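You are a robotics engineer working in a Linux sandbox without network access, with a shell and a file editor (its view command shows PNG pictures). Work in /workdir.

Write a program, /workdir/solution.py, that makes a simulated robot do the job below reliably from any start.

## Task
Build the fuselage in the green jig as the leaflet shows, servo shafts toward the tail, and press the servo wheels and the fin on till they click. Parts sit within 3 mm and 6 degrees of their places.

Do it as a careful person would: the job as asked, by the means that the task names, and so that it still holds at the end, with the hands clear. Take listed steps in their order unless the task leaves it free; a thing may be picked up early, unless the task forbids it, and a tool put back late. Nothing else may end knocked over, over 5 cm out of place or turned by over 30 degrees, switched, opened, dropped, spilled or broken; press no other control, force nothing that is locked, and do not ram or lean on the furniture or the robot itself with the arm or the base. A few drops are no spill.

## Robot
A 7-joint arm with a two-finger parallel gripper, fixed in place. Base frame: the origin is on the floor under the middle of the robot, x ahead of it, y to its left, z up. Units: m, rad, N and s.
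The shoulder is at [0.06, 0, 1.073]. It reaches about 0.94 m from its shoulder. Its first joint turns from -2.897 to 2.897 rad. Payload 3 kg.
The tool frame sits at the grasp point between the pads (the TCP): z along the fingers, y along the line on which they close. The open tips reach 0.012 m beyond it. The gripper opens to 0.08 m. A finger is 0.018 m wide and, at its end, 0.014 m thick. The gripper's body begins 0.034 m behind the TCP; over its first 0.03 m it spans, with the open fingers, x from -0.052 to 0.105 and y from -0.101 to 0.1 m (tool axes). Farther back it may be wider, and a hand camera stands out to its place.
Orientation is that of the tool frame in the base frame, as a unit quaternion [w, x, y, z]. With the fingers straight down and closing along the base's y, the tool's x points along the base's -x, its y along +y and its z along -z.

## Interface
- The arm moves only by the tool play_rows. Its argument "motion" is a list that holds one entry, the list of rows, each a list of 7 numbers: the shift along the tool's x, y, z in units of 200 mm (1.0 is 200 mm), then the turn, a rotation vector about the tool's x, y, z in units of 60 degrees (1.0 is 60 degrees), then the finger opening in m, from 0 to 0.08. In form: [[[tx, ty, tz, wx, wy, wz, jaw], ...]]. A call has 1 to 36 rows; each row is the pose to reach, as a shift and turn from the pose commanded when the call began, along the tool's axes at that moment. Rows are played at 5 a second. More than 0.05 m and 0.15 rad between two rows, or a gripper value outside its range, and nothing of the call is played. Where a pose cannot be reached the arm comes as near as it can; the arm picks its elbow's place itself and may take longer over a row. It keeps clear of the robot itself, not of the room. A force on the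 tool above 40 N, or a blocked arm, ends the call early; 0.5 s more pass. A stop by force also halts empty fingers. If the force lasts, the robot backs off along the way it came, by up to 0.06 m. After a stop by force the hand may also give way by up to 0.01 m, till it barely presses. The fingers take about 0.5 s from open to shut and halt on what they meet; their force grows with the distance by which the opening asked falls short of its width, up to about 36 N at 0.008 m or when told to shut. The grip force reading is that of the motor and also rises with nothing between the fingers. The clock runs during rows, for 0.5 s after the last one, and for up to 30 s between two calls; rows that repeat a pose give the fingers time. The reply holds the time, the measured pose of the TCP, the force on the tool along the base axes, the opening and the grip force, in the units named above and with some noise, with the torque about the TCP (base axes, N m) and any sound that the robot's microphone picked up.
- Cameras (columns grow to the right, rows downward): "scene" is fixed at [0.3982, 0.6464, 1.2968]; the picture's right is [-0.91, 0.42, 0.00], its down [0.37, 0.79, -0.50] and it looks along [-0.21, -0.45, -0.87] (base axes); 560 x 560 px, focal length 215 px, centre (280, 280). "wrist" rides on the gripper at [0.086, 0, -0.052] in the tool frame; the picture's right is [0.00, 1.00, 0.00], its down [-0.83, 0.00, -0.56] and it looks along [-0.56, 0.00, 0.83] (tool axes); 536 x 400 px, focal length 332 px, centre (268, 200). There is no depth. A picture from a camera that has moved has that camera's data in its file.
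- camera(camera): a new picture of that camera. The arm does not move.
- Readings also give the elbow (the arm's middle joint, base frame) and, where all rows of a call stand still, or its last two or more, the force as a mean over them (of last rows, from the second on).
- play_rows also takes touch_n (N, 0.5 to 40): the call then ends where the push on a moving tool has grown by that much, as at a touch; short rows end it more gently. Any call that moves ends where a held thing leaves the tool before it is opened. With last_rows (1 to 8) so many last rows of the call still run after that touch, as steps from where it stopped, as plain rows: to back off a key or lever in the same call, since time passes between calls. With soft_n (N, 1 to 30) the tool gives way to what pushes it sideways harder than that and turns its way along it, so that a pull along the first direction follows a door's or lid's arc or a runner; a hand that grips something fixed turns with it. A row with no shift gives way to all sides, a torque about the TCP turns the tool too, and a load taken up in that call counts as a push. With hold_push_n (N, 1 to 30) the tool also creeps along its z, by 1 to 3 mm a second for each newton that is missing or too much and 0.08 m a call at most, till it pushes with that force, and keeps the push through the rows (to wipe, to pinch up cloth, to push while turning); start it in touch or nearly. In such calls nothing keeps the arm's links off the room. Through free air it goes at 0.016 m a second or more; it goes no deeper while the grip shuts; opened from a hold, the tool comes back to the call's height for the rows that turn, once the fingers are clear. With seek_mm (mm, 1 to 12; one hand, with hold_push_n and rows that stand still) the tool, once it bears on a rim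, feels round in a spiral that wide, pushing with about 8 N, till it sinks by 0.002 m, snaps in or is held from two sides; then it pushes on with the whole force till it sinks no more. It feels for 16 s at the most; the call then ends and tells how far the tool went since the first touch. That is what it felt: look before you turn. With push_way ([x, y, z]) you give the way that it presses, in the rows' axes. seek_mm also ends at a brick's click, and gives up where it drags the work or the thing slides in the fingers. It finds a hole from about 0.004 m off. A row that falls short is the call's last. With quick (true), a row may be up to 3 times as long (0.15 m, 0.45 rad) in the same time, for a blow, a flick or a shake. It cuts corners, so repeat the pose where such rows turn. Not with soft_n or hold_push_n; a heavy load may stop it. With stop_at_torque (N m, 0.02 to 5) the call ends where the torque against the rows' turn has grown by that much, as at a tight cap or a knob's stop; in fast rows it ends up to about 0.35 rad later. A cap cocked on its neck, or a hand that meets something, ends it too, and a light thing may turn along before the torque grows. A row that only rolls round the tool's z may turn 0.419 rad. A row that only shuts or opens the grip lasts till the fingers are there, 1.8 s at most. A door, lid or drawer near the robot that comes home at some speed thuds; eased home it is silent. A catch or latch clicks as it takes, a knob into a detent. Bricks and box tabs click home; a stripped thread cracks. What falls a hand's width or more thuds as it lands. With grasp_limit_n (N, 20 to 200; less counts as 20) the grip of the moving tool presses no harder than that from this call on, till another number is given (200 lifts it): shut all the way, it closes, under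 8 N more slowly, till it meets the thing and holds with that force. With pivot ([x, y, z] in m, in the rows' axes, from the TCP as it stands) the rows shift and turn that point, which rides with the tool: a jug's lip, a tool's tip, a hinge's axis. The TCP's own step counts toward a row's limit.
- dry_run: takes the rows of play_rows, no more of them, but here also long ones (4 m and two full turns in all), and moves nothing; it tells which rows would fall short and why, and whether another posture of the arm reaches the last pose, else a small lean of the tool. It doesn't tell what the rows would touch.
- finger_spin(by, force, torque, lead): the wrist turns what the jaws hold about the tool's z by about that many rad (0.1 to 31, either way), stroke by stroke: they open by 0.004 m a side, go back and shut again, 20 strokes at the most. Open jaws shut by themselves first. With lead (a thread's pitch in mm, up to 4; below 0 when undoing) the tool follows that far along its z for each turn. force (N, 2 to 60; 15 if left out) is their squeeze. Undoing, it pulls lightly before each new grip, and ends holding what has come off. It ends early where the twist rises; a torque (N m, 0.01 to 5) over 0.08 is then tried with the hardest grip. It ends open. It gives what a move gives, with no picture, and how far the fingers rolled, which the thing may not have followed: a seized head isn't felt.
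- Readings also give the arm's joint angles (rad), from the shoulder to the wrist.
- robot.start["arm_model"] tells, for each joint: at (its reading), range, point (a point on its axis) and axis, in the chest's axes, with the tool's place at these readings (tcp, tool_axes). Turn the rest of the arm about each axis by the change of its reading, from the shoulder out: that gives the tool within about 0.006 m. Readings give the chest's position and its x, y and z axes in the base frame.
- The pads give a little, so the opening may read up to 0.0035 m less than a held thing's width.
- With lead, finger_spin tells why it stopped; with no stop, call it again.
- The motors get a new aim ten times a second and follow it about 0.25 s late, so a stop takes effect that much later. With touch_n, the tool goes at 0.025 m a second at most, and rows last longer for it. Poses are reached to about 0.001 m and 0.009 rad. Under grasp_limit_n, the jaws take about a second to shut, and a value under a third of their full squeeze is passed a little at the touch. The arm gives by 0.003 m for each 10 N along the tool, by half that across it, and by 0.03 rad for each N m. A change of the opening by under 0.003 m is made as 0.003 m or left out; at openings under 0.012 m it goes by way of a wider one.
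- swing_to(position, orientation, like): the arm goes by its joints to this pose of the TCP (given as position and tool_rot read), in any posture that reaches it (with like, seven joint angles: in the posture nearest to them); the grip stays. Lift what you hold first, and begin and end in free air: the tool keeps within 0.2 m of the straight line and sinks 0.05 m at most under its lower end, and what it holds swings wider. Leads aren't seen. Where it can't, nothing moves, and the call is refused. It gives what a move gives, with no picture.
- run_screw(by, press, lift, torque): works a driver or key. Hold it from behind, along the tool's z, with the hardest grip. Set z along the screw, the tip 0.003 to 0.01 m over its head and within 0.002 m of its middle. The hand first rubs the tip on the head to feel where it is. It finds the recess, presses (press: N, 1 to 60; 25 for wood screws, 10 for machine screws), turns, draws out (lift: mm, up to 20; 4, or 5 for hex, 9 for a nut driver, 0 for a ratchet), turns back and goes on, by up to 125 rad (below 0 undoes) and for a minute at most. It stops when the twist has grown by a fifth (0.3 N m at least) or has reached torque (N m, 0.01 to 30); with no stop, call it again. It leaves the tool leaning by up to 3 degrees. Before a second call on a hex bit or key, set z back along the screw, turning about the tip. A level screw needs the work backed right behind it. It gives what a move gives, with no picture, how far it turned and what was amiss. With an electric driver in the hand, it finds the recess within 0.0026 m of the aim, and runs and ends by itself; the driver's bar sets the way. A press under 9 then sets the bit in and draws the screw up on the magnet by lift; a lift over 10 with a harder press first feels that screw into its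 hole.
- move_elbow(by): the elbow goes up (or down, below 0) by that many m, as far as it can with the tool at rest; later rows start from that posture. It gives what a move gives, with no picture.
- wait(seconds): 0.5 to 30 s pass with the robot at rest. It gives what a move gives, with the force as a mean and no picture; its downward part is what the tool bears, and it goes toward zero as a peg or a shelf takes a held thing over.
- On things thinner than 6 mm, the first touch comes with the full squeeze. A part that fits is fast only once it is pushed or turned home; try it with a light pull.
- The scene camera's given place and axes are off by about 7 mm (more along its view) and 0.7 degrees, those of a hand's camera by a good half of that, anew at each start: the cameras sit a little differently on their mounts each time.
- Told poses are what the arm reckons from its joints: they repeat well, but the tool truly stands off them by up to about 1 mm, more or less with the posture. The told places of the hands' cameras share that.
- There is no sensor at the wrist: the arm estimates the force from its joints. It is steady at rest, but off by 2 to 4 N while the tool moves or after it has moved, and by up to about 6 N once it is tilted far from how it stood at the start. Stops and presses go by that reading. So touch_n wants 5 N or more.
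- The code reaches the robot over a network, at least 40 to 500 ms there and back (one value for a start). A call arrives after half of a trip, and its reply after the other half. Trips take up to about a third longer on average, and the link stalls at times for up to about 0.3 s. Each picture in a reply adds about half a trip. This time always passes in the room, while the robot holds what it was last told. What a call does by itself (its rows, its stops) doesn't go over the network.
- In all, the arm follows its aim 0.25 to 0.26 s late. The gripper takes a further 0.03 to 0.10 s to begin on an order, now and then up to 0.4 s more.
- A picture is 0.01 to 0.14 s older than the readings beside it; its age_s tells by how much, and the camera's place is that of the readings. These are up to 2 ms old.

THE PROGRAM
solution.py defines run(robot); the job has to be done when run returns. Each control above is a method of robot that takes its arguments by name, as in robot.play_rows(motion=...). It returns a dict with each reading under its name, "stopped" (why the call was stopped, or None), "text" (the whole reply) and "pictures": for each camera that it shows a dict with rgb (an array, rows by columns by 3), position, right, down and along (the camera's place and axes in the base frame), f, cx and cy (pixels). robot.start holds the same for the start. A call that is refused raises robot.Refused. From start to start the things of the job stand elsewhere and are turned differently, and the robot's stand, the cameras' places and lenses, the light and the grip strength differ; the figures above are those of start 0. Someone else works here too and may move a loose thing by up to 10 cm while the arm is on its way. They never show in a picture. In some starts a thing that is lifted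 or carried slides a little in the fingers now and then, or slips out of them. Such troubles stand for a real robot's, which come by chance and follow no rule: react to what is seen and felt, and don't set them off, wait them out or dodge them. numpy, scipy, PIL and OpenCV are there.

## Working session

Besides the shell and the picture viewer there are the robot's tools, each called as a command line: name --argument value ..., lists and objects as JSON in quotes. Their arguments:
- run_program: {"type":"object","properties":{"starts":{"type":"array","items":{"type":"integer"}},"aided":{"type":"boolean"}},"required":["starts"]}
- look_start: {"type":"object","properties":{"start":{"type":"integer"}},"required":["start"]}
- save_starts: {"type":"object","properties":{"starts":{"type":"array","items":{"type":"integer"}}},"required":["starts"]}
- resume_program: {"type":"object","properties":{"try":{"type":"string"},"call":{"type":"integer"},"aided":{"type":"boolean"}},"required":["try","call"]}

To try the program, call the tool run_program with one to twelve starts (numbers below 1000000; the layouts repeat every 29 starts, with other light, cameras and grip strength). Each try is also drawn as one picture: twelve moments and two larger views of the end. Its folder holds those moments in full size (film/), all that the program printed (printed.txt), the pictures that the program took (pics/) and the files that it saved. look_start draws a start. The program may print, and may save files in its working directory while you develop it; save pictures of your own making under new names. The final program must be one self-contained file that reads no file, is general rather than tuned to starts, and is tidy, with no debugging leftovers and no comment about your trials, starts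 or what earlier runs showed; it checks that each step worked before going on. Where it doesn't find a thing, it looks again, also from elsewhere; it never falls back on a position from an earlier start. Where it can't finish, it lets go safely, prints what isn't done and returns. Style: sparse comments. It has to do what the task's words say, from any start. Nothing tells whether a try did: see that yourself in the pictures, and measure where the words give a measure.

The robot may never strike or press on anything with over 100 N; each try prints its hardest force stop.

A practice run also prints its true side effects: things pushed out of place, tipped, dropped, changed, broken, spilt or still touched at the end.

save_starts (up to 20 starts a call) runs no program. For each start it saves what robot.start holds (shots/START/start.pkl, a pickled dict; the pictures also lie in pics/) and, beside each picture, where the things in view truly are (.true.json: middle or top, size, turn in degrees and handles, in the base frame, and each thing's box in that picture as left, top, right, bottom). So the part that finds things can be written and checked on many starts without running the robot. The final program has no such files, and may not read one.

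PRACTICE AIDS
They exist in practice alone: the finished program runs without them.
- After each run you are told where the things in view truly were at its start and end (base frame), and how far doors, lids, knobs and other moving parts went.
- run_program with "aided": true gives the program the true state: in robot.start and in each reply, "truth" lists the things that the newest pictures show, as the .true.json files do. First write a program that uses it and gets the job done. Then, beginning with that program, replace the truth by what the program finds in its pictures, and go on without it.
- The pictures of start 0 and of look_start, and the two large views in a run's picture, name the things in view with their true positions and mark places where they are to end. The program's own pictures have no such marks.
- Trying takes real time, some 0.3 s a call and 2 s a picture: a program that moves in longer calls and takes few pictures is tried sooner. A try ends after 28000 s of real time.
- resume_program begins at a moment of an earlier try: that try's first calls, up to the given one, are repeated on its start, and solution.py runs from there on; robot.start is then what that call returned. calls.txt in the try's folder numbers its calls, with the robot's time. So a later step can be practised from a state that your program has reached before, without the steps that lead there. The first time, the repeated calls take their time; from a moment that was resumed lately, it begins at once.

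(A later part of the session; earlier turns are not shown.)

```bash
cd /workdir && cat src/g_bench.py src/z_dev.py
```

```text
# ---------------------------------------------------------------- moving and looking

# target x and y, distance, azimuth from the robot's side, tilt
SURVEY = [(235, 0, 430, 0, 10), (0, -110, 340, -35, 25), (-40, 110, 380, 20, 15), (200, 150, 380, -20, 25),
          (230, -120, 330, 50, 8), (450, -100, 330, -55, 35), (600, -110, 330, 10, 5), (600, 120, 360, -25, 30),
          (430, 190, 380, 10, 20), (520, 0, 330, 60, 35), (150, 0, 330, 0, 45)]
REVIEW = [(70, 0, 240, -40, 35), (135, 0, 250, 0, 0), (200, 0, 230, 0, 35), (220, 0, 230, 60, 20), (440, 0, 250, -30, 35), (235, 0, 430, 0, 10)]
LEAFLET_GROUND = np.array([(x, y, min(270, (y - 170) * 1.8)) for x in range(-120, 500, 6) for y in range(170, 430, 6)])


def camera_toward(target, distance, azimuth, tilt):
    axes = turn(EZ, azimuth) @ turn(EY, tilt) @ pose(axes=np.array([-EY, -EX, -EZ]).T)
    return pose(target) @ axes @ shift(z=-distance)


def paths(start, goal, yaw, count=40):
    """Ways from one pose to another, straight and bowed, that turn about the vertical by roughly the yaw."""
    spin = math.atan2(goal[1, 1], goal[0, 1]) - math.atan2(start[1, 1], start[0, 1])
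    spin += 2 * math.pi * round((yaw - spin) / (2 * math.pi))
    tilt = rotvec(start[:3, :3].T @ rotation(-spin * EZ) @ goal[:3, :3])
    s = np.linspace(0, 1, count)[:, None]
    bows = [np.zeros(3), *(size * turn(EZ, a)[:3, 0] for size in (60, 140) for a in range(0, 360, 60))]
    for bow, (first, last) in itertools.product(bows, ((0, 1), (0, 0.55), (0.45, 1))):
        share = np.clip((s - first) / (last - first), 0, 1)
        path = np.tile(np.eye(4), (count, 1, 1))
        path[:, :3, :3] = (Rotation.from_rotvec(share * spin * EZ).as_matrix() @ start[:3, :3]
                           @ Rotation.from_rotvec(share * tilt).as_matrix())
        path[:, :3, 3] = start[:3, 3] + s * (goal - start)[:3, 3] + np.sin(math.pi * s) * bow
        yield path


class Bench:
    """What is known of the table, and the hand's moves over it, in the jig's frame."""

    def __init__(self, robot):
        self.arm = Arm(robot)
        self.parts = kit()
        pictures = robot.start['pictures']
        self.mount = inv(self.arm.pose) @ camera_pose(pictures['wrist'])
        self.jig, _ = spot_jig([View(p, camera_pose(p)) for p in pictures.values()])
        self.drift = np.eye(4)
        self.leaflet = None
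        self.failures, self.setbacks = [], 0
        self.held = self.hold = self.grasped = self.least_width = self.taken = None

    @property
    def tool(self):
        return self.drift @ inv(self.jig) @ self.arm.pose

    def told(self, T):
        """A pose as the arm has to be given it."""
        return self.jig @ inv(self.drift) @ T

    def known(self, *without):
        return [p for p in self.parts if p.pose is not None and p is not self.held and p not in without]

    def loose_bodies(self, *without):
        return [(LEAFLET, self.leaflet)] * (self.leaflet is not None) + [(p.shape, p.pose) for p in self.known(*without)]

    def bodies(self, *without):
        return [(FIXTURES, np.eye(4)), *self.loose_bodies(*without)]

    def room(self, *without, built=0):
        """The room as it is, or as it will be once so many parts are in their places."""
        due = [p for p in self.parts[:built] if not p.placed]
        clouds = [apply(T, shape.cloud) for shape, T in self.bodies(*without, *due)] + [p.cloud(p.goal) for p in due]
        return Room(clouds + [LEAFLET_GROUND] * (self.leaflet is None))

    def limbs_free(self, q):
        return off_walls(apply(inv(self.told(np.eye(4))), self.arm.kinematics.limbs(q)), LIMB_RADIUS)

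    def solve(self, tools):
        q, strain = self.arm.kinematics.solve(self.told(tools))
        return q, np.where(self.limbs_free(q), strain, np.inf)

    def effort(self, tools):
        """How hard the arm finds each pose and the air above it. Poses like ones that have failed cost more."""
        q, effort = self.solve(tools)
        tight = np.isfinite(effort) & ((q[:, 3] > 2.6) | (effort > 0.6))
        if tight.any():
            effort[tight] = np.maximum(effort[tight], self.solve(shift(z=100) @ tools[tight])[1])
        for failed in self.failures:
            offset = np.abs(tools - failed)
            effort += 1.5 * ((offset[:, :3, 3].max(1) < 15) & (offset[:, :3, :3].max((1, 2)) < 0.3))
        return effort

    def outline(self):
        """Points on the hand and on what it holds, in the tool's frame."""
        held = [self.held.cloud(self.hold)[::4]] if self.held else []
        return np.vstack([PALM.cloud[::2], finger_points(self.arm.width)[::6], *held])

    def glide(self, goal, touch=10, pace=40):
        """A straight move that ends at a touch. Tells whether it got there."""
        done = self.arm.follow([self.told(goal)], pace, touch_n=touch)
        self.mind_grip()
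        return done

    def mind_grip(self):
        if self.held and (self.arm.width < self.least_width or 'left the tool' in str(self.arm.stopped)):
            part, self.held = self.held, None
            self.arm.set_jaw(self.taken.hold.grip.width + 4)
            part.pose = self.tool @ self.hold
            part.pose[2, 3] -= max(self.room(part).gap([part.pose], part.shape.cloud, 0)[0], 0)
            raise Trouble(f'the {part.name} slipped out of the fingers')

    def rise(self, height):
        if height > 0 and not self.glide(shift(z=height) @ self.tool, 20):
            raise Trouble('the hand is caught')

    def travel(self, goal):
        """Goes to a pose through free air, by way of the table's middle if there is no nearer way."""
        if self.held and self.skim(goal) or self.cross(goal):
            return
        for T in (self.tool, goal):
            self.cross(pose((235, -20, 260), T[:3, :3]))
            if self.cross(goal):
                return
        raise Trouble('no free way for the arm')

    def skim(self, goal):
        """Carries the held part low, so that it has not far to fall. Tells whether there was such a way."""
        room, load = self.room(), self.held.cloud(self.hold)[::5]
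        points, change = self.outline(), self.solve(goal[None])[0][0] - self.arm.joints
        ways = []
        for path in paths(self.tool, goal, change[0] - change[6]):
            steps = np.linalg.norm(np.diff(place_all(path, load[::40]), axis=0), axis=2).max(1)
            spans = np.abs(np.subtract.outer(*[np.r_[0, steps.cumsum()]] * 2))
            need = np.maximum(22 - room.gap(path, load, 12), 14 - room.gap(path, PALM.cloud[::2], 15))
            need = np.maximum(need, 14 - room.gap(path, finger_points(self.arm.width)[::6], 12))
            ends = path[[0, -1], 2, 3]
            path[:, 2, 3] = (path[:, 2, 3] + need - np.maximum(spans - 8, 0)).max(1)
            path[:, 2, 3] = np.maximum(path[:, 2, 3], (ends - spans[:, [0, -1]]).max(1))
            middles = place_all(path, load.mean(0)[None])[:, 0]
            brink = np.maximum(90 - np.minimum(middles[:, :2] - TABLE.low[:2], TABLE.high[:2] - middles[:, :2]).min(1), 0)
            if off_walls(place_all(path, points), 8).all():
                ways.append((steps @ (40 + middles[1:, 2] + 2 * brink[1:]), path))
        for _, path in sorted(ways, key=lambda way: way[0])[:12]:
            q, strain = self.solve(path)
            path = self.told(np.array([*path, goal]))
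            if np.isfinite(strain).all() and np.abs(np.diff(q, axis=0)).max() < 0.5 and self.arm.reaches(path):
                path = dev_drop(self, path)  # dev
                done = self.arm.follow(path, touch_n=15)
                self.mind_grip()
                if not done:
                    raise Trouble(f'the {self.held.name} met something on its way')
                return True
        log('no low way')  # dev
        return False

    def cross(self, goal):
        """Goes up, across by the joints, and down. Tells whether there was such a way."""
        room, points, kinematics = self.room(), self.outline(), self.arm.kinematics
        lifts = np.r_[0, 12, 24, 36:400:24]

        def above(T):
            poses = np.array([shift(z=h) @ T for h in lifts])
            q, strain = self.solve(poses)
            return poses, q, np.flatnonzero(room.clear(poses, points) & np.isfinite(strain))

        def free(q0, q1):
            steps = np.linspace(q0, q1, 2 + int(np.abs(q1 - q0).max() / 0.03))
            tools = inv(self.told(np.eye(4))) @ kinematics.forward(steps[1:])[0]
            return room.clear(tools, points).all() and self.limbs_free(steps[len(steps) // 8:]).all()

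        ends, q_ends, good_ends = above(goal)
        for rises in range(4):
            _, q_starts, good_starts = above(self.tool)
            q_starts[0] = self.arm.joints
            pairs = sorted(itertools.product({0, *good_starts}, good_ends), key=lambda pair: (rises and pair[0] > 0, sum(pair)))
            up, down = next(((i, j) for i, j in pairs if free(q_starts[i], q_ends[j])), (None, None))
            if not up:
                break
            self.rise(lifts[up] + 4 * (rises + 1))
        if up == 0:
            self.swing(self.told(ends[down]), q_ends[down])
            if down and not self.glide(goal):
                raise Trouble('something is in the way')
        return up == 0

    def swing(self, goal, joints, most=1.0):
        """Swings in short stretches, since a long one strays from the straight way of the joints."""
        steps = np.linspace(self.arm.joints, joints, 2 + int(np.abs(joints - self.arm.joints).max() / most))[1:]
        for T, q in zip([*self.arm.kinematics.forward(steps)[0][:-1], goal], steps):
            try:
                self.arm.swing(T, q)
            except self.arm.robot.Refused as refusal:
                log('refused', refusal)  # dev
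                if most < 0.3:
                    raise Trouble('the arm cannot get there') from refusal
                self.swing(T, q, most / 2)
            self.mind_grip()
            if self.arm.stopped:
                raise Trouble('the swing was stopped')

    def aim_camera(self, marks, distance, azimuth, tilt, *without):
        """Brings the camera to a clear view of some points, about as asked. Returns the azimuth taken."""
        target = (marks.min(0) + marks.max(0)) / 2
        toward = apply(inv(self.jig), self.arm.kinematics.point[0]) - target
        home = math.atan2(toward[1], toward[0]) / DEG
        changes = np.array(list(itertools.product((0, 40, 100), range(-105, 106, 15), (-20, -10, 0, 10, 25))))
        cameras = np.array([camera_toward(target, *(change + (distance, home + azimuth, tilt))) for change in changes])
        tools = cameras @ inv(self.mount)
        cost = (np.abs(changes) @ (1 / 100, 1 / 70, 1 / 25) + 3 * self.room(*without).hidden(marks, cameras[:, :3, 3])
                + self.effort(tools))
        cost[~self.room().clear(shift(z=-1) @ tools, self.outline())] = np.inf
        if not np.isfinite(cost.min()):
            raise NoView('no place to look from')
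        self.travel(tools[cost.argmin()])
        return azimuth + changes[cost.argmin(), 1]

    def fingers(self):
        return [(FINGERS[sign], inv(self.mount) @ shift(y=sign * self.arm.width / 2)) for sign in (-1, 1)]

    def shoot(self):
        self.arm.rest()
        return self.arm.pose, self.arm.picture()

    def register(self, tool, picture):
        """The view, with its camera set right by the fixtures that it shows."""
        camera = inv(self.jig) @ tool @ self.mount
        view = View(picture, camera, self.fingers())
        held = [(self.held.shape, camera @ inv(self.mount) @ self.hold)] if self.held else []
        fit = Fit(FIXTURES, np.eye(4), [view], self.loose_bodies() + held, camera_prior(camera, 0.35, 0.06), (4, 2.5))
        hand = inv(self.jig) @ tool
        self.drift = inv(fit.pose) if fit.score > 0.45 and apart(hand, fit.pose @ hand)[0] < 1.2 else np.eye(4)
        view.camera = self.drift @ camera
        log('drift', difference(camera, view.camera), fit.score, fit.samples)  # dev
        return view

    def look(self):
        return self.register(*self.shoot())

    def clues(self, views, *without):
        return [Clues(view, self.loose_bodies(*without)) for view in views]

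    def tour(self, stations, turned=0):
        shots = []
        for x, y, distance, azimuth, tilt in stations:
            try:
                self.aim_camera(np.array([[x, y, 25.0]]), distance - 20, azimuth + turned, tilt)
                shots.append(self.shoot())
            except Trouble as trouble:
                log('tour', trouble)  # dev
                continue
        return shots

    def views(self, stations, turned=0):
        return [self.register(*shot) for shot in self.tour(stations, turned)]

    def find_jig(self):
        """Finds the jig and the camera's true seat, and returns views of the whole table."""
        self.arm.set_jaw(80)
        self.rise(330 - self.tool[2, 3])
        for turned in (0, 40, -40):
            shots = self.tour(SURVEY[:1], turned)
            views = [View(picture, camera_pose(picture)) for _, picture in shots]
            self.jig, _ = spot_jig([View(p, camera_pose(p)) for p in [self.arm.picture('scene')] * bool(turned)] + views)
            shots += self.tour(SURVEY[1:], turned)
            jig, mount, score = calibrate(shots, self.jig, self.mount, self.fingers())
            log('calibrated', score, difference(self.mount, mount))  # dev
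            if score > 0.4:
                self.jig, self.mount = jig, mount
                return [self.register(*shot) for shot in shots]
        raise Trouble('the jig was not found')

    def take_stock(self, views):
        """Finds the leaflet and every part that is not in its place yet."""
        self.leaflet = spot_leaflet(views)
        clues = self.clues(views, *[p for p in self.parts if not p.placed])
        wanted = sorted([p for p in self.parts if not p.placed], key=lambda p: SEARCH_ORDER.index(p.name))
        last_seen = [p.home if p.pose is None else p.pose for p in wanted]
        for part in wanted:
            part.pose = None
        for part, hint in zip(wanted, last_seen):
            if self.find(part, clues, hint).found:
                for clue in clues:
                    clue.add([(part.shape, part.pose)])

    def find(self, part, clues, hint=None, sure=0.7):
        """Looks for a part where it is expected, then all over the views. Returns the best sighting."""
        others, room, best = self.bodies(part), self.room(part), None
        if hint is not None:
            best = settle(part.shape, [hint], clues, others, room)
        if best is None or best.quality < sure:
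            best = search(part.shape, clues, others, room, [] if best is None else [best.pose])
        if part.name == 'servo wheel':
            if best.quality < 0.7:
                best = max(best, search(part.shape, clues, others, room, on_table=True), key=lambda seen: seen.quality)
            near = best_views(clues, part.shape, best.pose, 2)
            if dots_shown(best.pose, [clue.view for clue in near], others) < -0.025:
                log('flipped')  # dev
                best = settle(part.shape, [best.pose @ shift(z=14.5) @ turn(EX, 180)], clues, others, room)
        log('find', part.name, best.pose, best.edges, best.colours, best.quality, len(clues))  # dev
        if best.found:
            part.pose = part.tidy(best.pose)
            if part.labelled and label_upright(part.shape, part.pose, [c.view for c in clues], others) < -0.12 * part.pose[2, 2]:
                part.pose = part.tidy(part.pose @ turn(EY, 180))
            part.prior = adjoint(inv(best.pose) @ part.pose).T @ best.prior @ adjoint(inv(best.pose) @ part.pose)
        return best

    def near_views(self, part, guess, variant):
        views, azimuth = [], (-35, -75, 45, 5, 85)[variant % 5]
        for tilt in (35, 22):
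            try:
                azimuth = self.aim_camera(part.marks(guess), 160 + 0.35 * part.size, azimuth, tilt, part)
            except NoView:
                break
            azimuth += 70 if azimuth < 0 else -70
            views.append(self.look())
        return views

    def inspect(self, part):
        """Measures a part from two near views, which it returns. Looks ever farther afield if it is gone."""
        guess, clues, misses = part.pose, [], 0
        x, y = (235, 0) if guess is None else apply(guess, part.shape.middle)[:2]
        for effort in range(9):
            views = [] if guess is None else self.near_views(part, guess, effort + self.setbacks)
            if views:
                clues += self.clues(views, part)
                seen = self.find(part, clues[-len(views):], guess, 0.7 if part.size > 70 else np.inf)
                note('inspect', self, views, part, seen.pose)  # dev
                moved = np.linalg.norm(apply(seen.pose, part.shape.middle) - apply(guess, part.shape.middle))
                if seen.found and moved < 25:
                    return views
                if seen.found:
                    guess = seen.pose
                    continue
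            misses += 1
            if misses % 3 == 0 or not clues:
                views = self.views(SURVEY, 10 * misses * (-1) ** misses)
                self.take_stock(views)
                clues, guess = self.clues([c.view for c in clues] + views, part), part.pose
                note('stock', self, views, part, guess)  # dev
            elif misses == 1:
                views = self.views([(x, y, 300, azimuth, 20) for azimuth in (-70, 0, 70)])
                clues += self.clues(views, part)
            if misses % 3 or guess is None:
                guess = self.find(part, clues).pose
                note('wide', self, views * (misses == 1), part, guess)  # dev
        raise Trouble(f'the {part.name} was not found')
import os, pickle, time, glob, traceback
_ST = {'robot': None, 'pics': 0, 't0': time.time(), 'on': False}
import warnings; warnings.simplefilter('ignore')
def _fmt(a):
    if isinstance(a, np.ndarray) and a.shape == (4, 4):
        return '(%.1f %.1f %.1f|%.1f %.1f %.1f)' % (*a[:3, 3], *Rotation.from_matrix(a[:3, :3]).as_euler('ZYX', degrees=True))
    if isinstance(a, np.ndarray) and a.shape == (6,):
        return '[%.1f %.1f %.1f|%.1f %.1f %.1f]' % (*a[:3], *a[3:] / DEG)
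    if isinstance(a, np.ndarray): return str(a.round(1).tolist())
    if isinstance(a, (float, np.floating)): return '%.2f' % a
    if isinstance(a, tuple): return '(' + ' '.join(map(_fmt, a)) + ')'
    return str(a).replace('\n', ' / ')
def log(*a):
    if _ST['on']:
        with open('log.txt', 'a') as f: f.write('%d %s\n' % (_ST['robot'].calls, ' '.join(map(_fmt, a))))
def note(label, bench, views, part, at=None):
    if not _ST['on']: return
    rec = dict(label=label, call=_ST['robot'].calls, part=bench.parts.index(part), leaflet=bench.leaflet, mount=bench.mount, jig=bench.jig,
               poses=[p.pose if p is not part or at is None else at for p in bench.parts], hold=bench.hold if bench.held else None, grasped=getattr(bench, 'grasped', None), tool=bench.tool,
               views=[(cv2.imencode('.png', v.rgb)[1], v.f, v.centre, v.camera, [T for s, T in v.hand]) for v in views])
    with open('notes.pkl', 'ab') as f: pickle.dump(rec, f)
class _Spy:
    def __init__(s, robot): s.r, s.calls, s.start, s.Refused, s.clock, s.truth = robot, 0, robot.start, robot.Refused, 0, None
    def __getattr__(s, name):
        def call(**k):
            s.calls += 1
            r = getattr(s.r, name)(**k); s.clock = r.get('clock', s.clock)
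            if r.get('truth') is not None:
                s.truth = r['truth']
                with open('truth.pkl', 'ab') as f: pickle.dump((s.calls, r['truth']), f)
            why = (r.get('stopped') or '').split(':', 1)[-1].split(';')[0].strip()
            why = 'TOUCH' if 'as much as was asked' in why else why[:70]
            if why or r.get('heard'): log('!!', name, why, r.get('heard') or '')
            return r
        return call
def checkpoint(b, part):
    b.arm.rest()
    r = _ST['robot']
    log('=====', b.parts.index(part), part.name, 'clock', r.clock, 'cpu', time.process_time(), 'real', time.time() - _ST['t0'])
    st = dict(calls=r.calls, clock=r.clock, pos=b.arm.pose, kin=dict(b.arm.kinematics.__dict__), jaw=b.arm.jaw,
              bench={k: getattr(b, k) for k in ('mount', 'jig', 'drift', 'leaflet')}, parts=[(p.pose, p.placed) for p in b.parts], clicked=[p.clicked for p in b.parts])
    pickle.dump(st, open('state%04d.pkl' % r.calls, 'wb'))
    _ST['n'] = _ST.get('n', 0) + 1
    if not os.path.exists('/workdir/DROP') and _ST['n'] > 42 or time.time() - _ST['t0'] > 6000: log('GIVE UP'); raise _Stop
    if os.path.exists('/workdir/STOP') and eval(open('/workdir/STOP').read(), dict(i=b.parts.index(part), c=r.calls)): raise _Stop
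_RNG = np.random.default_rng(os.getpid())
def dev_drop(b, path):
    if not os.path.exists('/workdir/DROP') or not _ST['on']: return path
    i = b.parts.index(b.held); n = _ST.setdefault('drops', {}).get(i, 0)
    if _RNG.random() >= eval(open('/workdir/DROP').read(), dict(i=i, n=n)): return path
    _ST['drops'][i] = n + 1
    k = int(_RNG.random() * (len(path) - 1)) + 1
    high = np.flatnonzero(path[:, 2, 3] > b.told(b.taken.target @ inv(b.hold))[2, 3] + _RNG.uniform(40, 70))
    if len(high) and _RNG.random() < 0.6: k = high[0] + 1
    b.arm.follow(path[:k], touch_n=15); b.mind_grip()
    log('DROP', b.held.name, b.tool @ b.hold, 'from', b.held.cloud(b.tool @ b.hold)[:, 2].min())
    b.arm.set_jaw(b.arm.width + 5); b.arm.rest(); b.arm.set_jaw(0); b.mind_grip()
    return path[k:]
class _Stop(BaseException): pass
def restore(robot):
    spy = _ST['robot'] = _Spy(robot); _ST['on'] = True
    if robot.start.get('clock', 0) < 1: return Builder(spy)
    for f in sorted(glob.glob('/workdir/runs/*/state*.pkl'))[::-1]:
        st = pickle.load(open(f, 'rb'))
        if abs(st['clock'] - robot.start['clock']) < 1.0 and np.abs(st['pos'][:3, 3] - np.array(robot.start['position']) * 1000).max() < 0.35: break
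    else: raise RuntimeError('no state')
    b = Builder.__new__(Builder); b.arm = Arm.__new__(Arm); b.arm.robot = spy; spy.calls = st['calls']
    b.arm.kinematics = Kinematics.__new__(Kinematics); b.arm.kinematics.__dict__.update(st['kin']); b.arm.snaps = 0; b.arm.read(robot.start); b.arm.jaw = st['jaw']; b.arm.aim = b.arm.pose
    b.__dict__.update(st['bench']); b.parts = kit(); b.held = b.hold = b.taken = None; b.failures, b.setbacks = [], 0
    for p, (T, placed) in zip(b.parts, st['parts']): p.pose, p.placed = T, placed
    for p, c in zip(b.parts, st.get('clicked', [p.placed for p in b.parts])): p.clicked = c
    return b
def dev_build(b):
    if b.leaflet is None: b.take_stock(b.find_jig())
    if os.path.exists('/workdir/DROP'):
        try:
            for part in b.parts:
                b.setbacks = 0
                if any(not p.placed for p in b.parts if p.name in part.rests_on) and part.name != 'side': continue
                for _ in range(9):
                    if part.placed or b.setbacks > 3: break
                    checkpoint(b, part); b.attempt(b.advance, part)
                if not part.placed: log('FAILED', part.name)
        except _Stop: pass
        log('RESULT', [p.name for p in b.parts if not p.placed]); return True
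    try: m = b.build(); log('RESULT', [p.name for p in m]); print('RESULT', [p.name for p in m])
    except _Stop: pass
    return True
```

```bash
cd /workdir && cat src/h_plan.py
```

```text
# ---------------------------------------------------------------- planning a move

Hold = collections.namedtuple('Hold', 'grip twin cost opening rough way', defaults=[None])
Plan = collections.namedtuple('Plan', 'hold target opening cost rest')
REGRIP = 2.0
BACK_OUT = 10
SCATTER = np.array([shift(5, 0), shift(-3, 4), shift(-3, -4)])
# play of each finger, room around it, price
PLAYS = ((7, 4, 0), (11, 2, 0.2), (7, 1, 0.4), (4.5, 1, 0.6), (3, 1, 1.2), (21, 2, 0.5))


def upward(tool):
    """The direction nearest to straight up that runs along the pads."""
    return unit(EZ - tool[2, 1] * tool[:3, 1])


def grounded(part, attitude):
    """The part in this attitude, on the table at the origin."""
    return shift(*-apply(attitude, part.shape.middle)[:2], -part.cloud(attitude)[:, 2].min()) @ attitude


def slants(part, face):
    """The attitudes from which the part, once let go, falls onto a face; each with its price."""
    def height(T):
        return apply(grounded(part, T), part.shape.centre)[2]

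    ways = [face]
    for axis in (EX, EY, -EX, -EY):
        brink = 3 + 3 * np.argmax(np.r_[np.diff([height(turn(axis, angle) @ face) for angle in range(3, 85, 3)]), 0] <= 0)
        ways += [turn(axis, angle) @ face for angle in (8, 15, 25, 35, 50, 60, 68) if angle < brink - 2]
    return [(T, apart(face, T)[1] / 15 + max(height(T) - height(face), 0) / 6) for T in ways]


def tightness(room, part, poses, tools, widths, leaving=False):
    """For each of a part's poses and each tool on it: how tight it is there (inf: no room), and the opening.

    The poses differ in place and heading only. Fingers that leave back out of a window before they rise.
    """
    own, first, placed = Room([part.cloud(poses[0])]), poses[0] @ tools, poses[:, None] @ tools
    lean = np.arccos(np.clip(-first[:, 2, 2], -1, 1)) / DEG
    fine = (lean < 62) & (np.abs(first[:, 2, 1]) < 0.7)
    fine[fine] = own.gap(first[fine], PALM.corners, 4) > 2
    fine[fine] = own.gap(first[fine], PALM.cloud, 4) > 2
    fine = np.tile(fine, (len(poses), 1))
    for points in (PALM.corners, PALM.cloud):
        fine[fine] = room.gap(placed[fine], points, 4) > 2
    costs, openings = np.full(fine.shape, np.inf), np.zeros(fine.shape)
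    below = np.zeros(fine.shape)
    for width in set(widths[fine.any(0)]):
        rest = fine & (widths == width)
        below[rest] = room.gap(placed[rest], finger_points(width), 0)
        rest &= below > 0.1
        for play, margin, price in PLAYS[:-1] if leaving else PLAYS:
            opening = np.clip(width + 2 * play, 12, 80)
            free = rest.any(0)
            free[free] = own.gap(first[free] @ shift(z=-BACK_OUT * (leaving and part.name == 'side')), finger_points(opening - 3), 0) > 0
            fits = rest & free
            fits[fits] = room.gap(placed[fits], finger_points(opening), margin) > 0.1
            fits[fits] = room.gap(placed[fits], finger_points(width + play), 0) > 0.1
            costs[fits], openings[fits] = price, opening
            rest &= ~fits
    return costs + (lean / 35) ** 2 + 0.4 * (below < 2), openings


def on_bare_table(part, T, grips, leaving=False):
    tools, widths = np.array([g.tool for g in grips]), np.array([g.width for g in grips])
    return tightness(Room([np.zeros((1, 3))]), part, T[None], tools, widths, leaving)[0][0]


@functools.cache
def taking(part):
    """Per face and grip: the cost of taking the part off that face."""
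    return [np.min([on_bare_table(part, grounded(part, face @ twin), part.grips) for twin in part.twins], 0)
            + [g.cost for g in part.grips] for face in part.faces]


@functools.cache
def laying(part, grips):
    """The ways to lay the part down: the pose let go, the face that it ends on, the price, and the cost per grip."""
    ways = [(shift(z=height) @ grounded(part, T), k, price + height / 3) for k, face in enumerate(part.faces)
            for T, price in slants(part, face) for height in ((0, 4, 9) if part.size < 25 and price < 1 else (0,))]
    return [(T, k, price, price + on_bare_table(part, T, grips, True)) for T, k, price in ways]


def bites(part, tools):
    """Centres tools on what lies between their fingers. Returns them, the widths, and how unsure each bite is."""
    picks = slice(0, None, 1 + len(part.shape.points) // 900)
    local = inv(part.pose) @ tools
    x, y, z = np.einsum('nji,npj->inp', local[:, :3, :3], part.shape.points[picks] - local[:, None, :3, 3])
    depth, column = np.minimum(9 - np.abs(x), TIP - z) * (z > -9), (np.abs(x) < 9) & (z < TIP) & (z > -35)
    ends, spans, doubt = [], [], 0
    for side in (-1, 1):
        ends.append(np.where(column, side * y, -99).max(1))
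        touch = (depth > 0) & (side * y > ends[-1][:, None] - 0.8)
        square = np.maximum(*(side * local[:, :3, 1] @ n[picks].T for n in (part.shape.n1, part.shape.n2)))
        doubt += (np.arccos((square * touch).max(1).clip(0, 1)) / (25 * DEG)) ** 2 + 1 / ((depth * touch).max(1) + 0.01)
        spans.append([np.where(touch, way, -99).max(1) for way in (x, z, -x, -z)])
    widths = np.ceil(sum(ends))
    askew = np.maximum(-(spans[0] + np.roll(spans[1], 2, 0)).min(0) - 1.5, 0) / np.maximum(widths, 1)
    return sideways(tools, (ends[1] - ends[0]) / 2), widths, doubt + (askew / 0.35) ** 2


def sideways(tools, distances):
    moved = tools.copy()
    moved[:, :3, 3] += tools[:, :3, 1] * distances[:, None]
    return moved


class Planner:
    """Finds grips for one part among all else that is on the bench."""

    def __init__(self, bench, part, *ignored, built=0):
        self.bench, self.part = bench, part
        self.room = bench.room(part, *ignored, built=built)
        self.later = bench.room(part, *ignored, built=bench.parts.index(part))
        self.built = [(p.shape, p.pose if p.placed else p.goal) for k, p in enumerate(bench.parts) if p.placed or k < built]

    def roof(self):
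        return Room([np.zeros((1, 3)), *(apply(T, shape.cloud) for shape, T in self.built)])

    def covered(self):
        """Whether the part lies under the fuselage."""
        core = self.part.core()
        astray = self.part.error()[0] > 25 and not self.part.threaded()
        return astray and (self.roof.height(core, 0) > core[:, 2] + 3).mean() > 0.03

    def wedged(self):
        return FIXTURES.contains(self.part.core()).mean() > (0.04 if self.bench.setbacks else 0.12)

    def ways_out(self):
        """If the part cannot be lifted where it lies: the shortest level shifts that free it."""
        if not (self.covered() or self.wedged()):
            return []
        core, ways = self.part.core(), []

        def sunk(points):
            return np.any([shape.contains(apply(inv(T), points)) for shape, T in [(FIXTURES, np.eye(4)), *self.built]], 0).mean()

        for length, yaw in itertools.product(range(2, 90, 2), range(0, 360, 30)):
            way = length * turn(EZ, yaw)[:3, 0]
            if (yaw not in dict(ways) and (self.roof.height(core + way, 3) < core[:, 2]).all() and not sunk(core + way)
                    and all(sunk(core + share * way) < sunk(core) + 0.02 for share in (0.25, 0.5, 0.75))):
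                ways.append((yaw, way))
        return [way for _, way in ways]

    def freeing(self, holds):
        """Those of the holds that get the part out to where it can be lifted, each with its way there."""
        if not self.ways_out:
            return holds
        found = []
        for hold in holds:
            tool = self.part.pose @ hold.twin @ hold.grip.tool
            hand = np.vstack([finger_points(hold.grip.width), PALM.cloud])
            ways = (way for way in self.ways_out
                    if self.room.gap([shift(*share * way) @ tool for share in (0.3, 0.6, 1)], hand, 0).min() > 0)
            found += [hold._replace(way=way, cost=hold.cost + np.linalg.norm(way) / 15) for way in itertools.islice(ways, 1)]
        return found

    def rate(self, poses, grips, twin=np.eye(4), room=None, leaving=False):
        """For the part at each pose and each grip on it: how awkward it is (inf: impossible), and the opening."""
        bench, room, poses = self.bench, room or self.room, np.asarray(poses)
        tools = twin @ np.array([g.tool for g in grips])
        costs, openings = tightness(room, self.part, poses, tools, np.array([g.width for g in grips]), leaving)
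        fine = np.isfinite(costs)
        if fine.any():
            hands = (poses[:, None] @ tools)[fine]
            marks = place_all(poses, self.part.marks(np.eye(4)))[np.nonzero(fine)[0]]
            costs[fine] += (bench.effort(hands) + room.hidden(marks, (hands @ bench.mount)[:, :3, 3] + 25 * EZ)
                            + np.where(off_walls(place_all(hands, PALM_HULL), 14), 0, np.inf))
        return costs, openings

    def holds(self, grips, axis=EZ, skew=0, twins=None):
        """The ways to take the part from where it lies.

        With a skew the pads meet it at that angle and turn it roughly square as they shut.
        """
        part = self.part
        spin, found = turn(axis @ part.pose[:3, :3], skew), []
        for twin in (twins or part.twins) if grips else ():
            pads = place_all(twin @ np.array([g.tool for g in grips]), 5 * EZ[None])[:, 0]
            turned = np.tile(spin @ twin, (len(grips), 1, 1))
            turned[:, :3, 3] += pads - pads @ spin[:3, :3].T
            (costs,), (openings,) = self.rate([part.pose], grips, turned)
            if skew and axis[2]:
                costs[self.room.gap(part.pose @ turned, part.shape.cloud[::7], 0) < -1.5] = np.inf
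            found += [Hold(grip, T, cost + grip.cost + (skew / 22) ** 2 + bool(skew), opening, bool(skew))
                      for grip, T, cost, opening in zip(grips, turned, costs, openings) if np.isfinite(cost)]
        return self.freeing(found)

    def chance_grips(self, count=500):
        """Grips found by dropping the fingers at random on two sides of the part, as far as there is room."""
        part, tips = self.part, FINGER_SKIN[FINGER_SKIN[:, 2] > -9]
        angles = RANDOM.uniform(-1, 1, (count, 3)) * (180, 50, 30) * (RANDOM.random((count, 3)) < (1, 0.7, 0.3))
        tools = np.tile(np.eye(4), (count, 1, 1))
        tools[:, :3, :3] = DOWN[:3, :3] @ Rotation.from_euler('ZYX', angles, degrees=True).as_matrix()
        on_pad = RANDOM.uniform((-9, 0, -2), (9, 0, TIP), (count, 3))
        tools[:, :3, 3] = RANDOM.choice(part.cloud(), count) - np.einsum('nij,nj->ni', tools[:, :3, :3], on_pad)
        tools, widths, _ = bites(part, tools)
        gaps = [self.room.gap(sideways(tools @ flip, widths / 2 + play), tips, 1)
                for flip in (np.eye(4), HALF_TURN) for play in (0, 3)]
        tools[:, 2, 3] += np.maximum(0.7 - np.min(gaps, 0), 0)
        tools, widths, doubts = bites(part, tools)
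        doubts += np.linalg.norm(tools[:, :3, 3] - apply(part.pose, part.shape.middle), axis=1) / 80
        return [Grip(inv(part.pose) @ tool, width, doubt) for tool, width, doubt in zip(tools, widths, doubts)
                if 2 < width < 75 and doubt < 10]

    def pinches(self, rounds=6):
        """Holds beyond the part's own grips. They only serve to get it to a better place."""
        holds = []
        for _ in range(rounds):
            grips = sorted((grip for _ in range(18) for grip in self.chance_grips()), key=lambda grip: grip.cost)
            holds += self.holds(grips[:700], twins=self.part.twins[:1])
            if sum(hold.cost < 5 for hold in holds) > 5:
                break
        return [hold._replace(rough=True) for hold in sorted(holds, key=lambda hold: hold.cost)[:60]]

    def all_holds(self):
        part = self.part
        holds = self.holds(part.grips)
        if min((hold.cost for hold in holds), default=np.inf) < 3:
            return holds
        if part.size < 90 and part.axis is None:
            holds += [hold for skew in (-40, -28, -15, 15, 28, 40) for hold in self.holds(part.grips, EZ, skew)]
        for k in (0, 1) if part.name in BOXY else ():
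            slope = math.asin(np.clip(part.pose[2, k], -1, 1)) / DEG
            if 3 < abs(slope) < 25:
                across = [grip for grip in part.grips if abs(grip.tool[k, 1]) > 0.9]
                holds += self.holds(across, unit(np.cross(EZ, part.pose[:3, k])), slope)
        return holds

    def best(self, holds, targets, onward=0.0):
        """The cheapest plan with one of these holds and one of these targets."""
        if not len(holds) or not len(targets):
            return None
        costs, openings = self.rate(targets, [hold.grip for hold in holds], leaving=True)
        costs = costs + [hold.cost for hold in holds] + np.reshape(onward, (-1, 1))
        i, j = np.unravel_index(costs.argmin(), costs.shape)
        return Plan(holds[j], targets[i], openings[i, j], costs[i, j], targets[i]) if np.isfinite(costs[i, j]) else None

    def final_costs(self, room=None):
        """Per grip: the cost of putting the part in its place with it."""
        barred = [0 if self.part.way(g) is not None else np.inf for g in self.part.grips]
        return self.rate([self.part.goal], self.part.grips, room=room, leaving=True)[0][0] + barred

    def direct(self):
        grips = [g for g, cost in zip(self.part.grips, self.final_costs()) if np.isfinite(cost)]
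        return self.best(self.holds(grips), [self.part.goal])

    def home_is_free(self):
        part = self.part
        loose = Room([other.cloud() for other in self.bench.known(part)])
        if part.home is None or part is not self.bench.held and max(apart(part.pose, part.home)) < 5:
            return False
        return loose.gap([part.home], part.shape.cloud, 3)[0] > 0

    def outlook(self):
        """Works back from the goal over a bare table: the cost of the rest of the way, per face and per grip."""
        part, prices = self.part, np.array([g.cost for g in self.part.grips])
        final = self.final_costs(self.later)
        if self.home_is_free():
            racked = self.rate([part.home], part.grips)[0][0]
            final = np.minimum(final, racked + REGRIP + (racked + prices + final).min())
        ahead = final
        for _ in range(3):
            worth = [REGRIP + (costs + ahead).min() for costs in taking(part)]
            ahead = np.min([final, *(costs + worth[k] for _, k, _, costs in laying(part, part.grips))], 0)
        return worth, ahead

    def onward(self, poses, ahead, most=16):
        """Per pose at rest: the cost of taking the part from there to its goal when its turn comes."""
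        part, costs = self.part, []
        grips = [g for g, cost in zip(part.grips, ahead) if np.isfinite(cost)]
        rest = np.array([g.cost for g in grips]) + ahead[np.isfinite(ahead)]
        for twin in part.twins[:4] if grips else ():
            picks = varied(grips, on_bare_table(part, poses[0] @ twin, grips) + rest, most if len(poses) > 1 else 200)
            if picks:
                costs.append((self.rate(poses, [grips[k] for k in picks], twin, self.later)[0] + rest[picks]).min(1))
        return REGRIP + np.min(costs or [np.full(len(poses), np.inf)], 0)

    def spots(self, lying, tools):
        """Places on bare table for the part as it lies at the origin, where one of the tools fits; the best first."""
        footprint = self.part.cloud(lying)[::len(self.part.shape.cloud) // 100] * (1, 1, 0)
        places = np.array([shift(x, y) for x in range(-170, 680, 15) for y in range(-230, 330, 15)])
        places = (places[:, None] @ np.array([turn(EZ, yaw) for yaw in range(0, 360, 30)])).reshape(-1, 4, 4)
        for points in (footprint[::12], footprint):
            spread = place_all(places, points)[..., :2]
            on_table = ((spread > TABLE.low[:2] + 30) & (spread < TABLE.high[:2] - 30)).all((1, 2))
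            places = places[on_table & (self.room.gap(places, points, 8) >= 0)]
        hands = (places[:, None] @ lying @ tools).reshape(-1, 4, 4)
        fits = (self.room.gap(hands, PALM.corners, 4) > 2) & off_walls(place_all(hands, PALM_HULL), 14)
        places = places[fits.reshape(len(places), len(tools)).any(1)]
        reach = np.linalg.norm(self.bench.told(places)[:, :2, 3] - self.bench.arm.kinematics.point[0, :2], axis=1)
        cost = ((reach - 550) / 200) ** 2 + sum(self.room.gap(places, footprint, margin) < 0 for margin in (16, 30))
        due = next(p for p in self.bench.parts if not p.placed)
        if due is not self.part and due.pose is not None:
            cost += 3 * (np.linalg.norm(places[:, :2, 3] - due.pose[:2, 3], axis=1) < 130 + self.part.size / 2)
        picks = np.argsort(cost + RANDOM.random(len(places)))[:60 if self.part.size > 25 else 200]
        return places[picks], cost[picks] / 3

    def parking(self, holds):
        """The best plan that lays the part in its rack or on free ground, so that it can be taken on from there."""
        if not holds:
            return None
        part, plans = self.part, []
        worth, ahead = self.outlook()
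        if self.home_is_free():
            plans.append(self.best(holds, [part.home], self.onward(part.home[None], ahead)))
        grips = part.grips if holds[0].grip in part.grips else tuple(hold.grip for hold in holds)
        index, so_far = [grips.index(hold.grip) for hold in holds], np.array([hold.cost for hold in holds])
        layings = [(T, grounded(part, part.faces[k]), price, so_far + costs[index] + worth[k])
                   for T, k, price, costs in laying(part, grips)]
        for T, rest, price, costs in sorted(layings, key=lambda way: way[-1].min())[:5]:
            mine = [holds[k] for k in varied([hold.grip for hold in holds], costs, 16)]
            if mine and costs.min() < min((plan.cost for plan in filter(None, plans)), default=np.inf) - 1:
                places, crowding = self.spots(T, np.array([hold.grip.tool for hold in mine[:6]]))
                if len(places):
                    onward = self.onward((SCATTER[:, None] @ places @ rest).reshape(-1, 4, 4), ahead).reshape(len(SCATTER), -1)
                    plan = self.best(mine, places @ T, onward.max(0) + crowding + price)
                    plans.append(plan and plan._replace(rest=plan.target @ inv(T) @ rest))
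        return min(filter(None, plans), key=lambda plan: plan.cost, default=None)

    def staging(self):
        return self.parking(self.all_holds())


def varied(grips, costs, most):
    """The indices of the cheapest grips that are not much alike."""
    picks = []
    for k in np.argsort(costs)[:np.isfinite(costs).sum()]:
        tool = grips[k].tool
        if all(np.abs(tool - grips[j].tool)[:3, 3].max() > 8 or np.abs(tool - grips[j].tool)[:3, :3].max() > 0.12 for j in picks):
            picks.append(k)
        if len(picks) == most:
            break
    return picks
```

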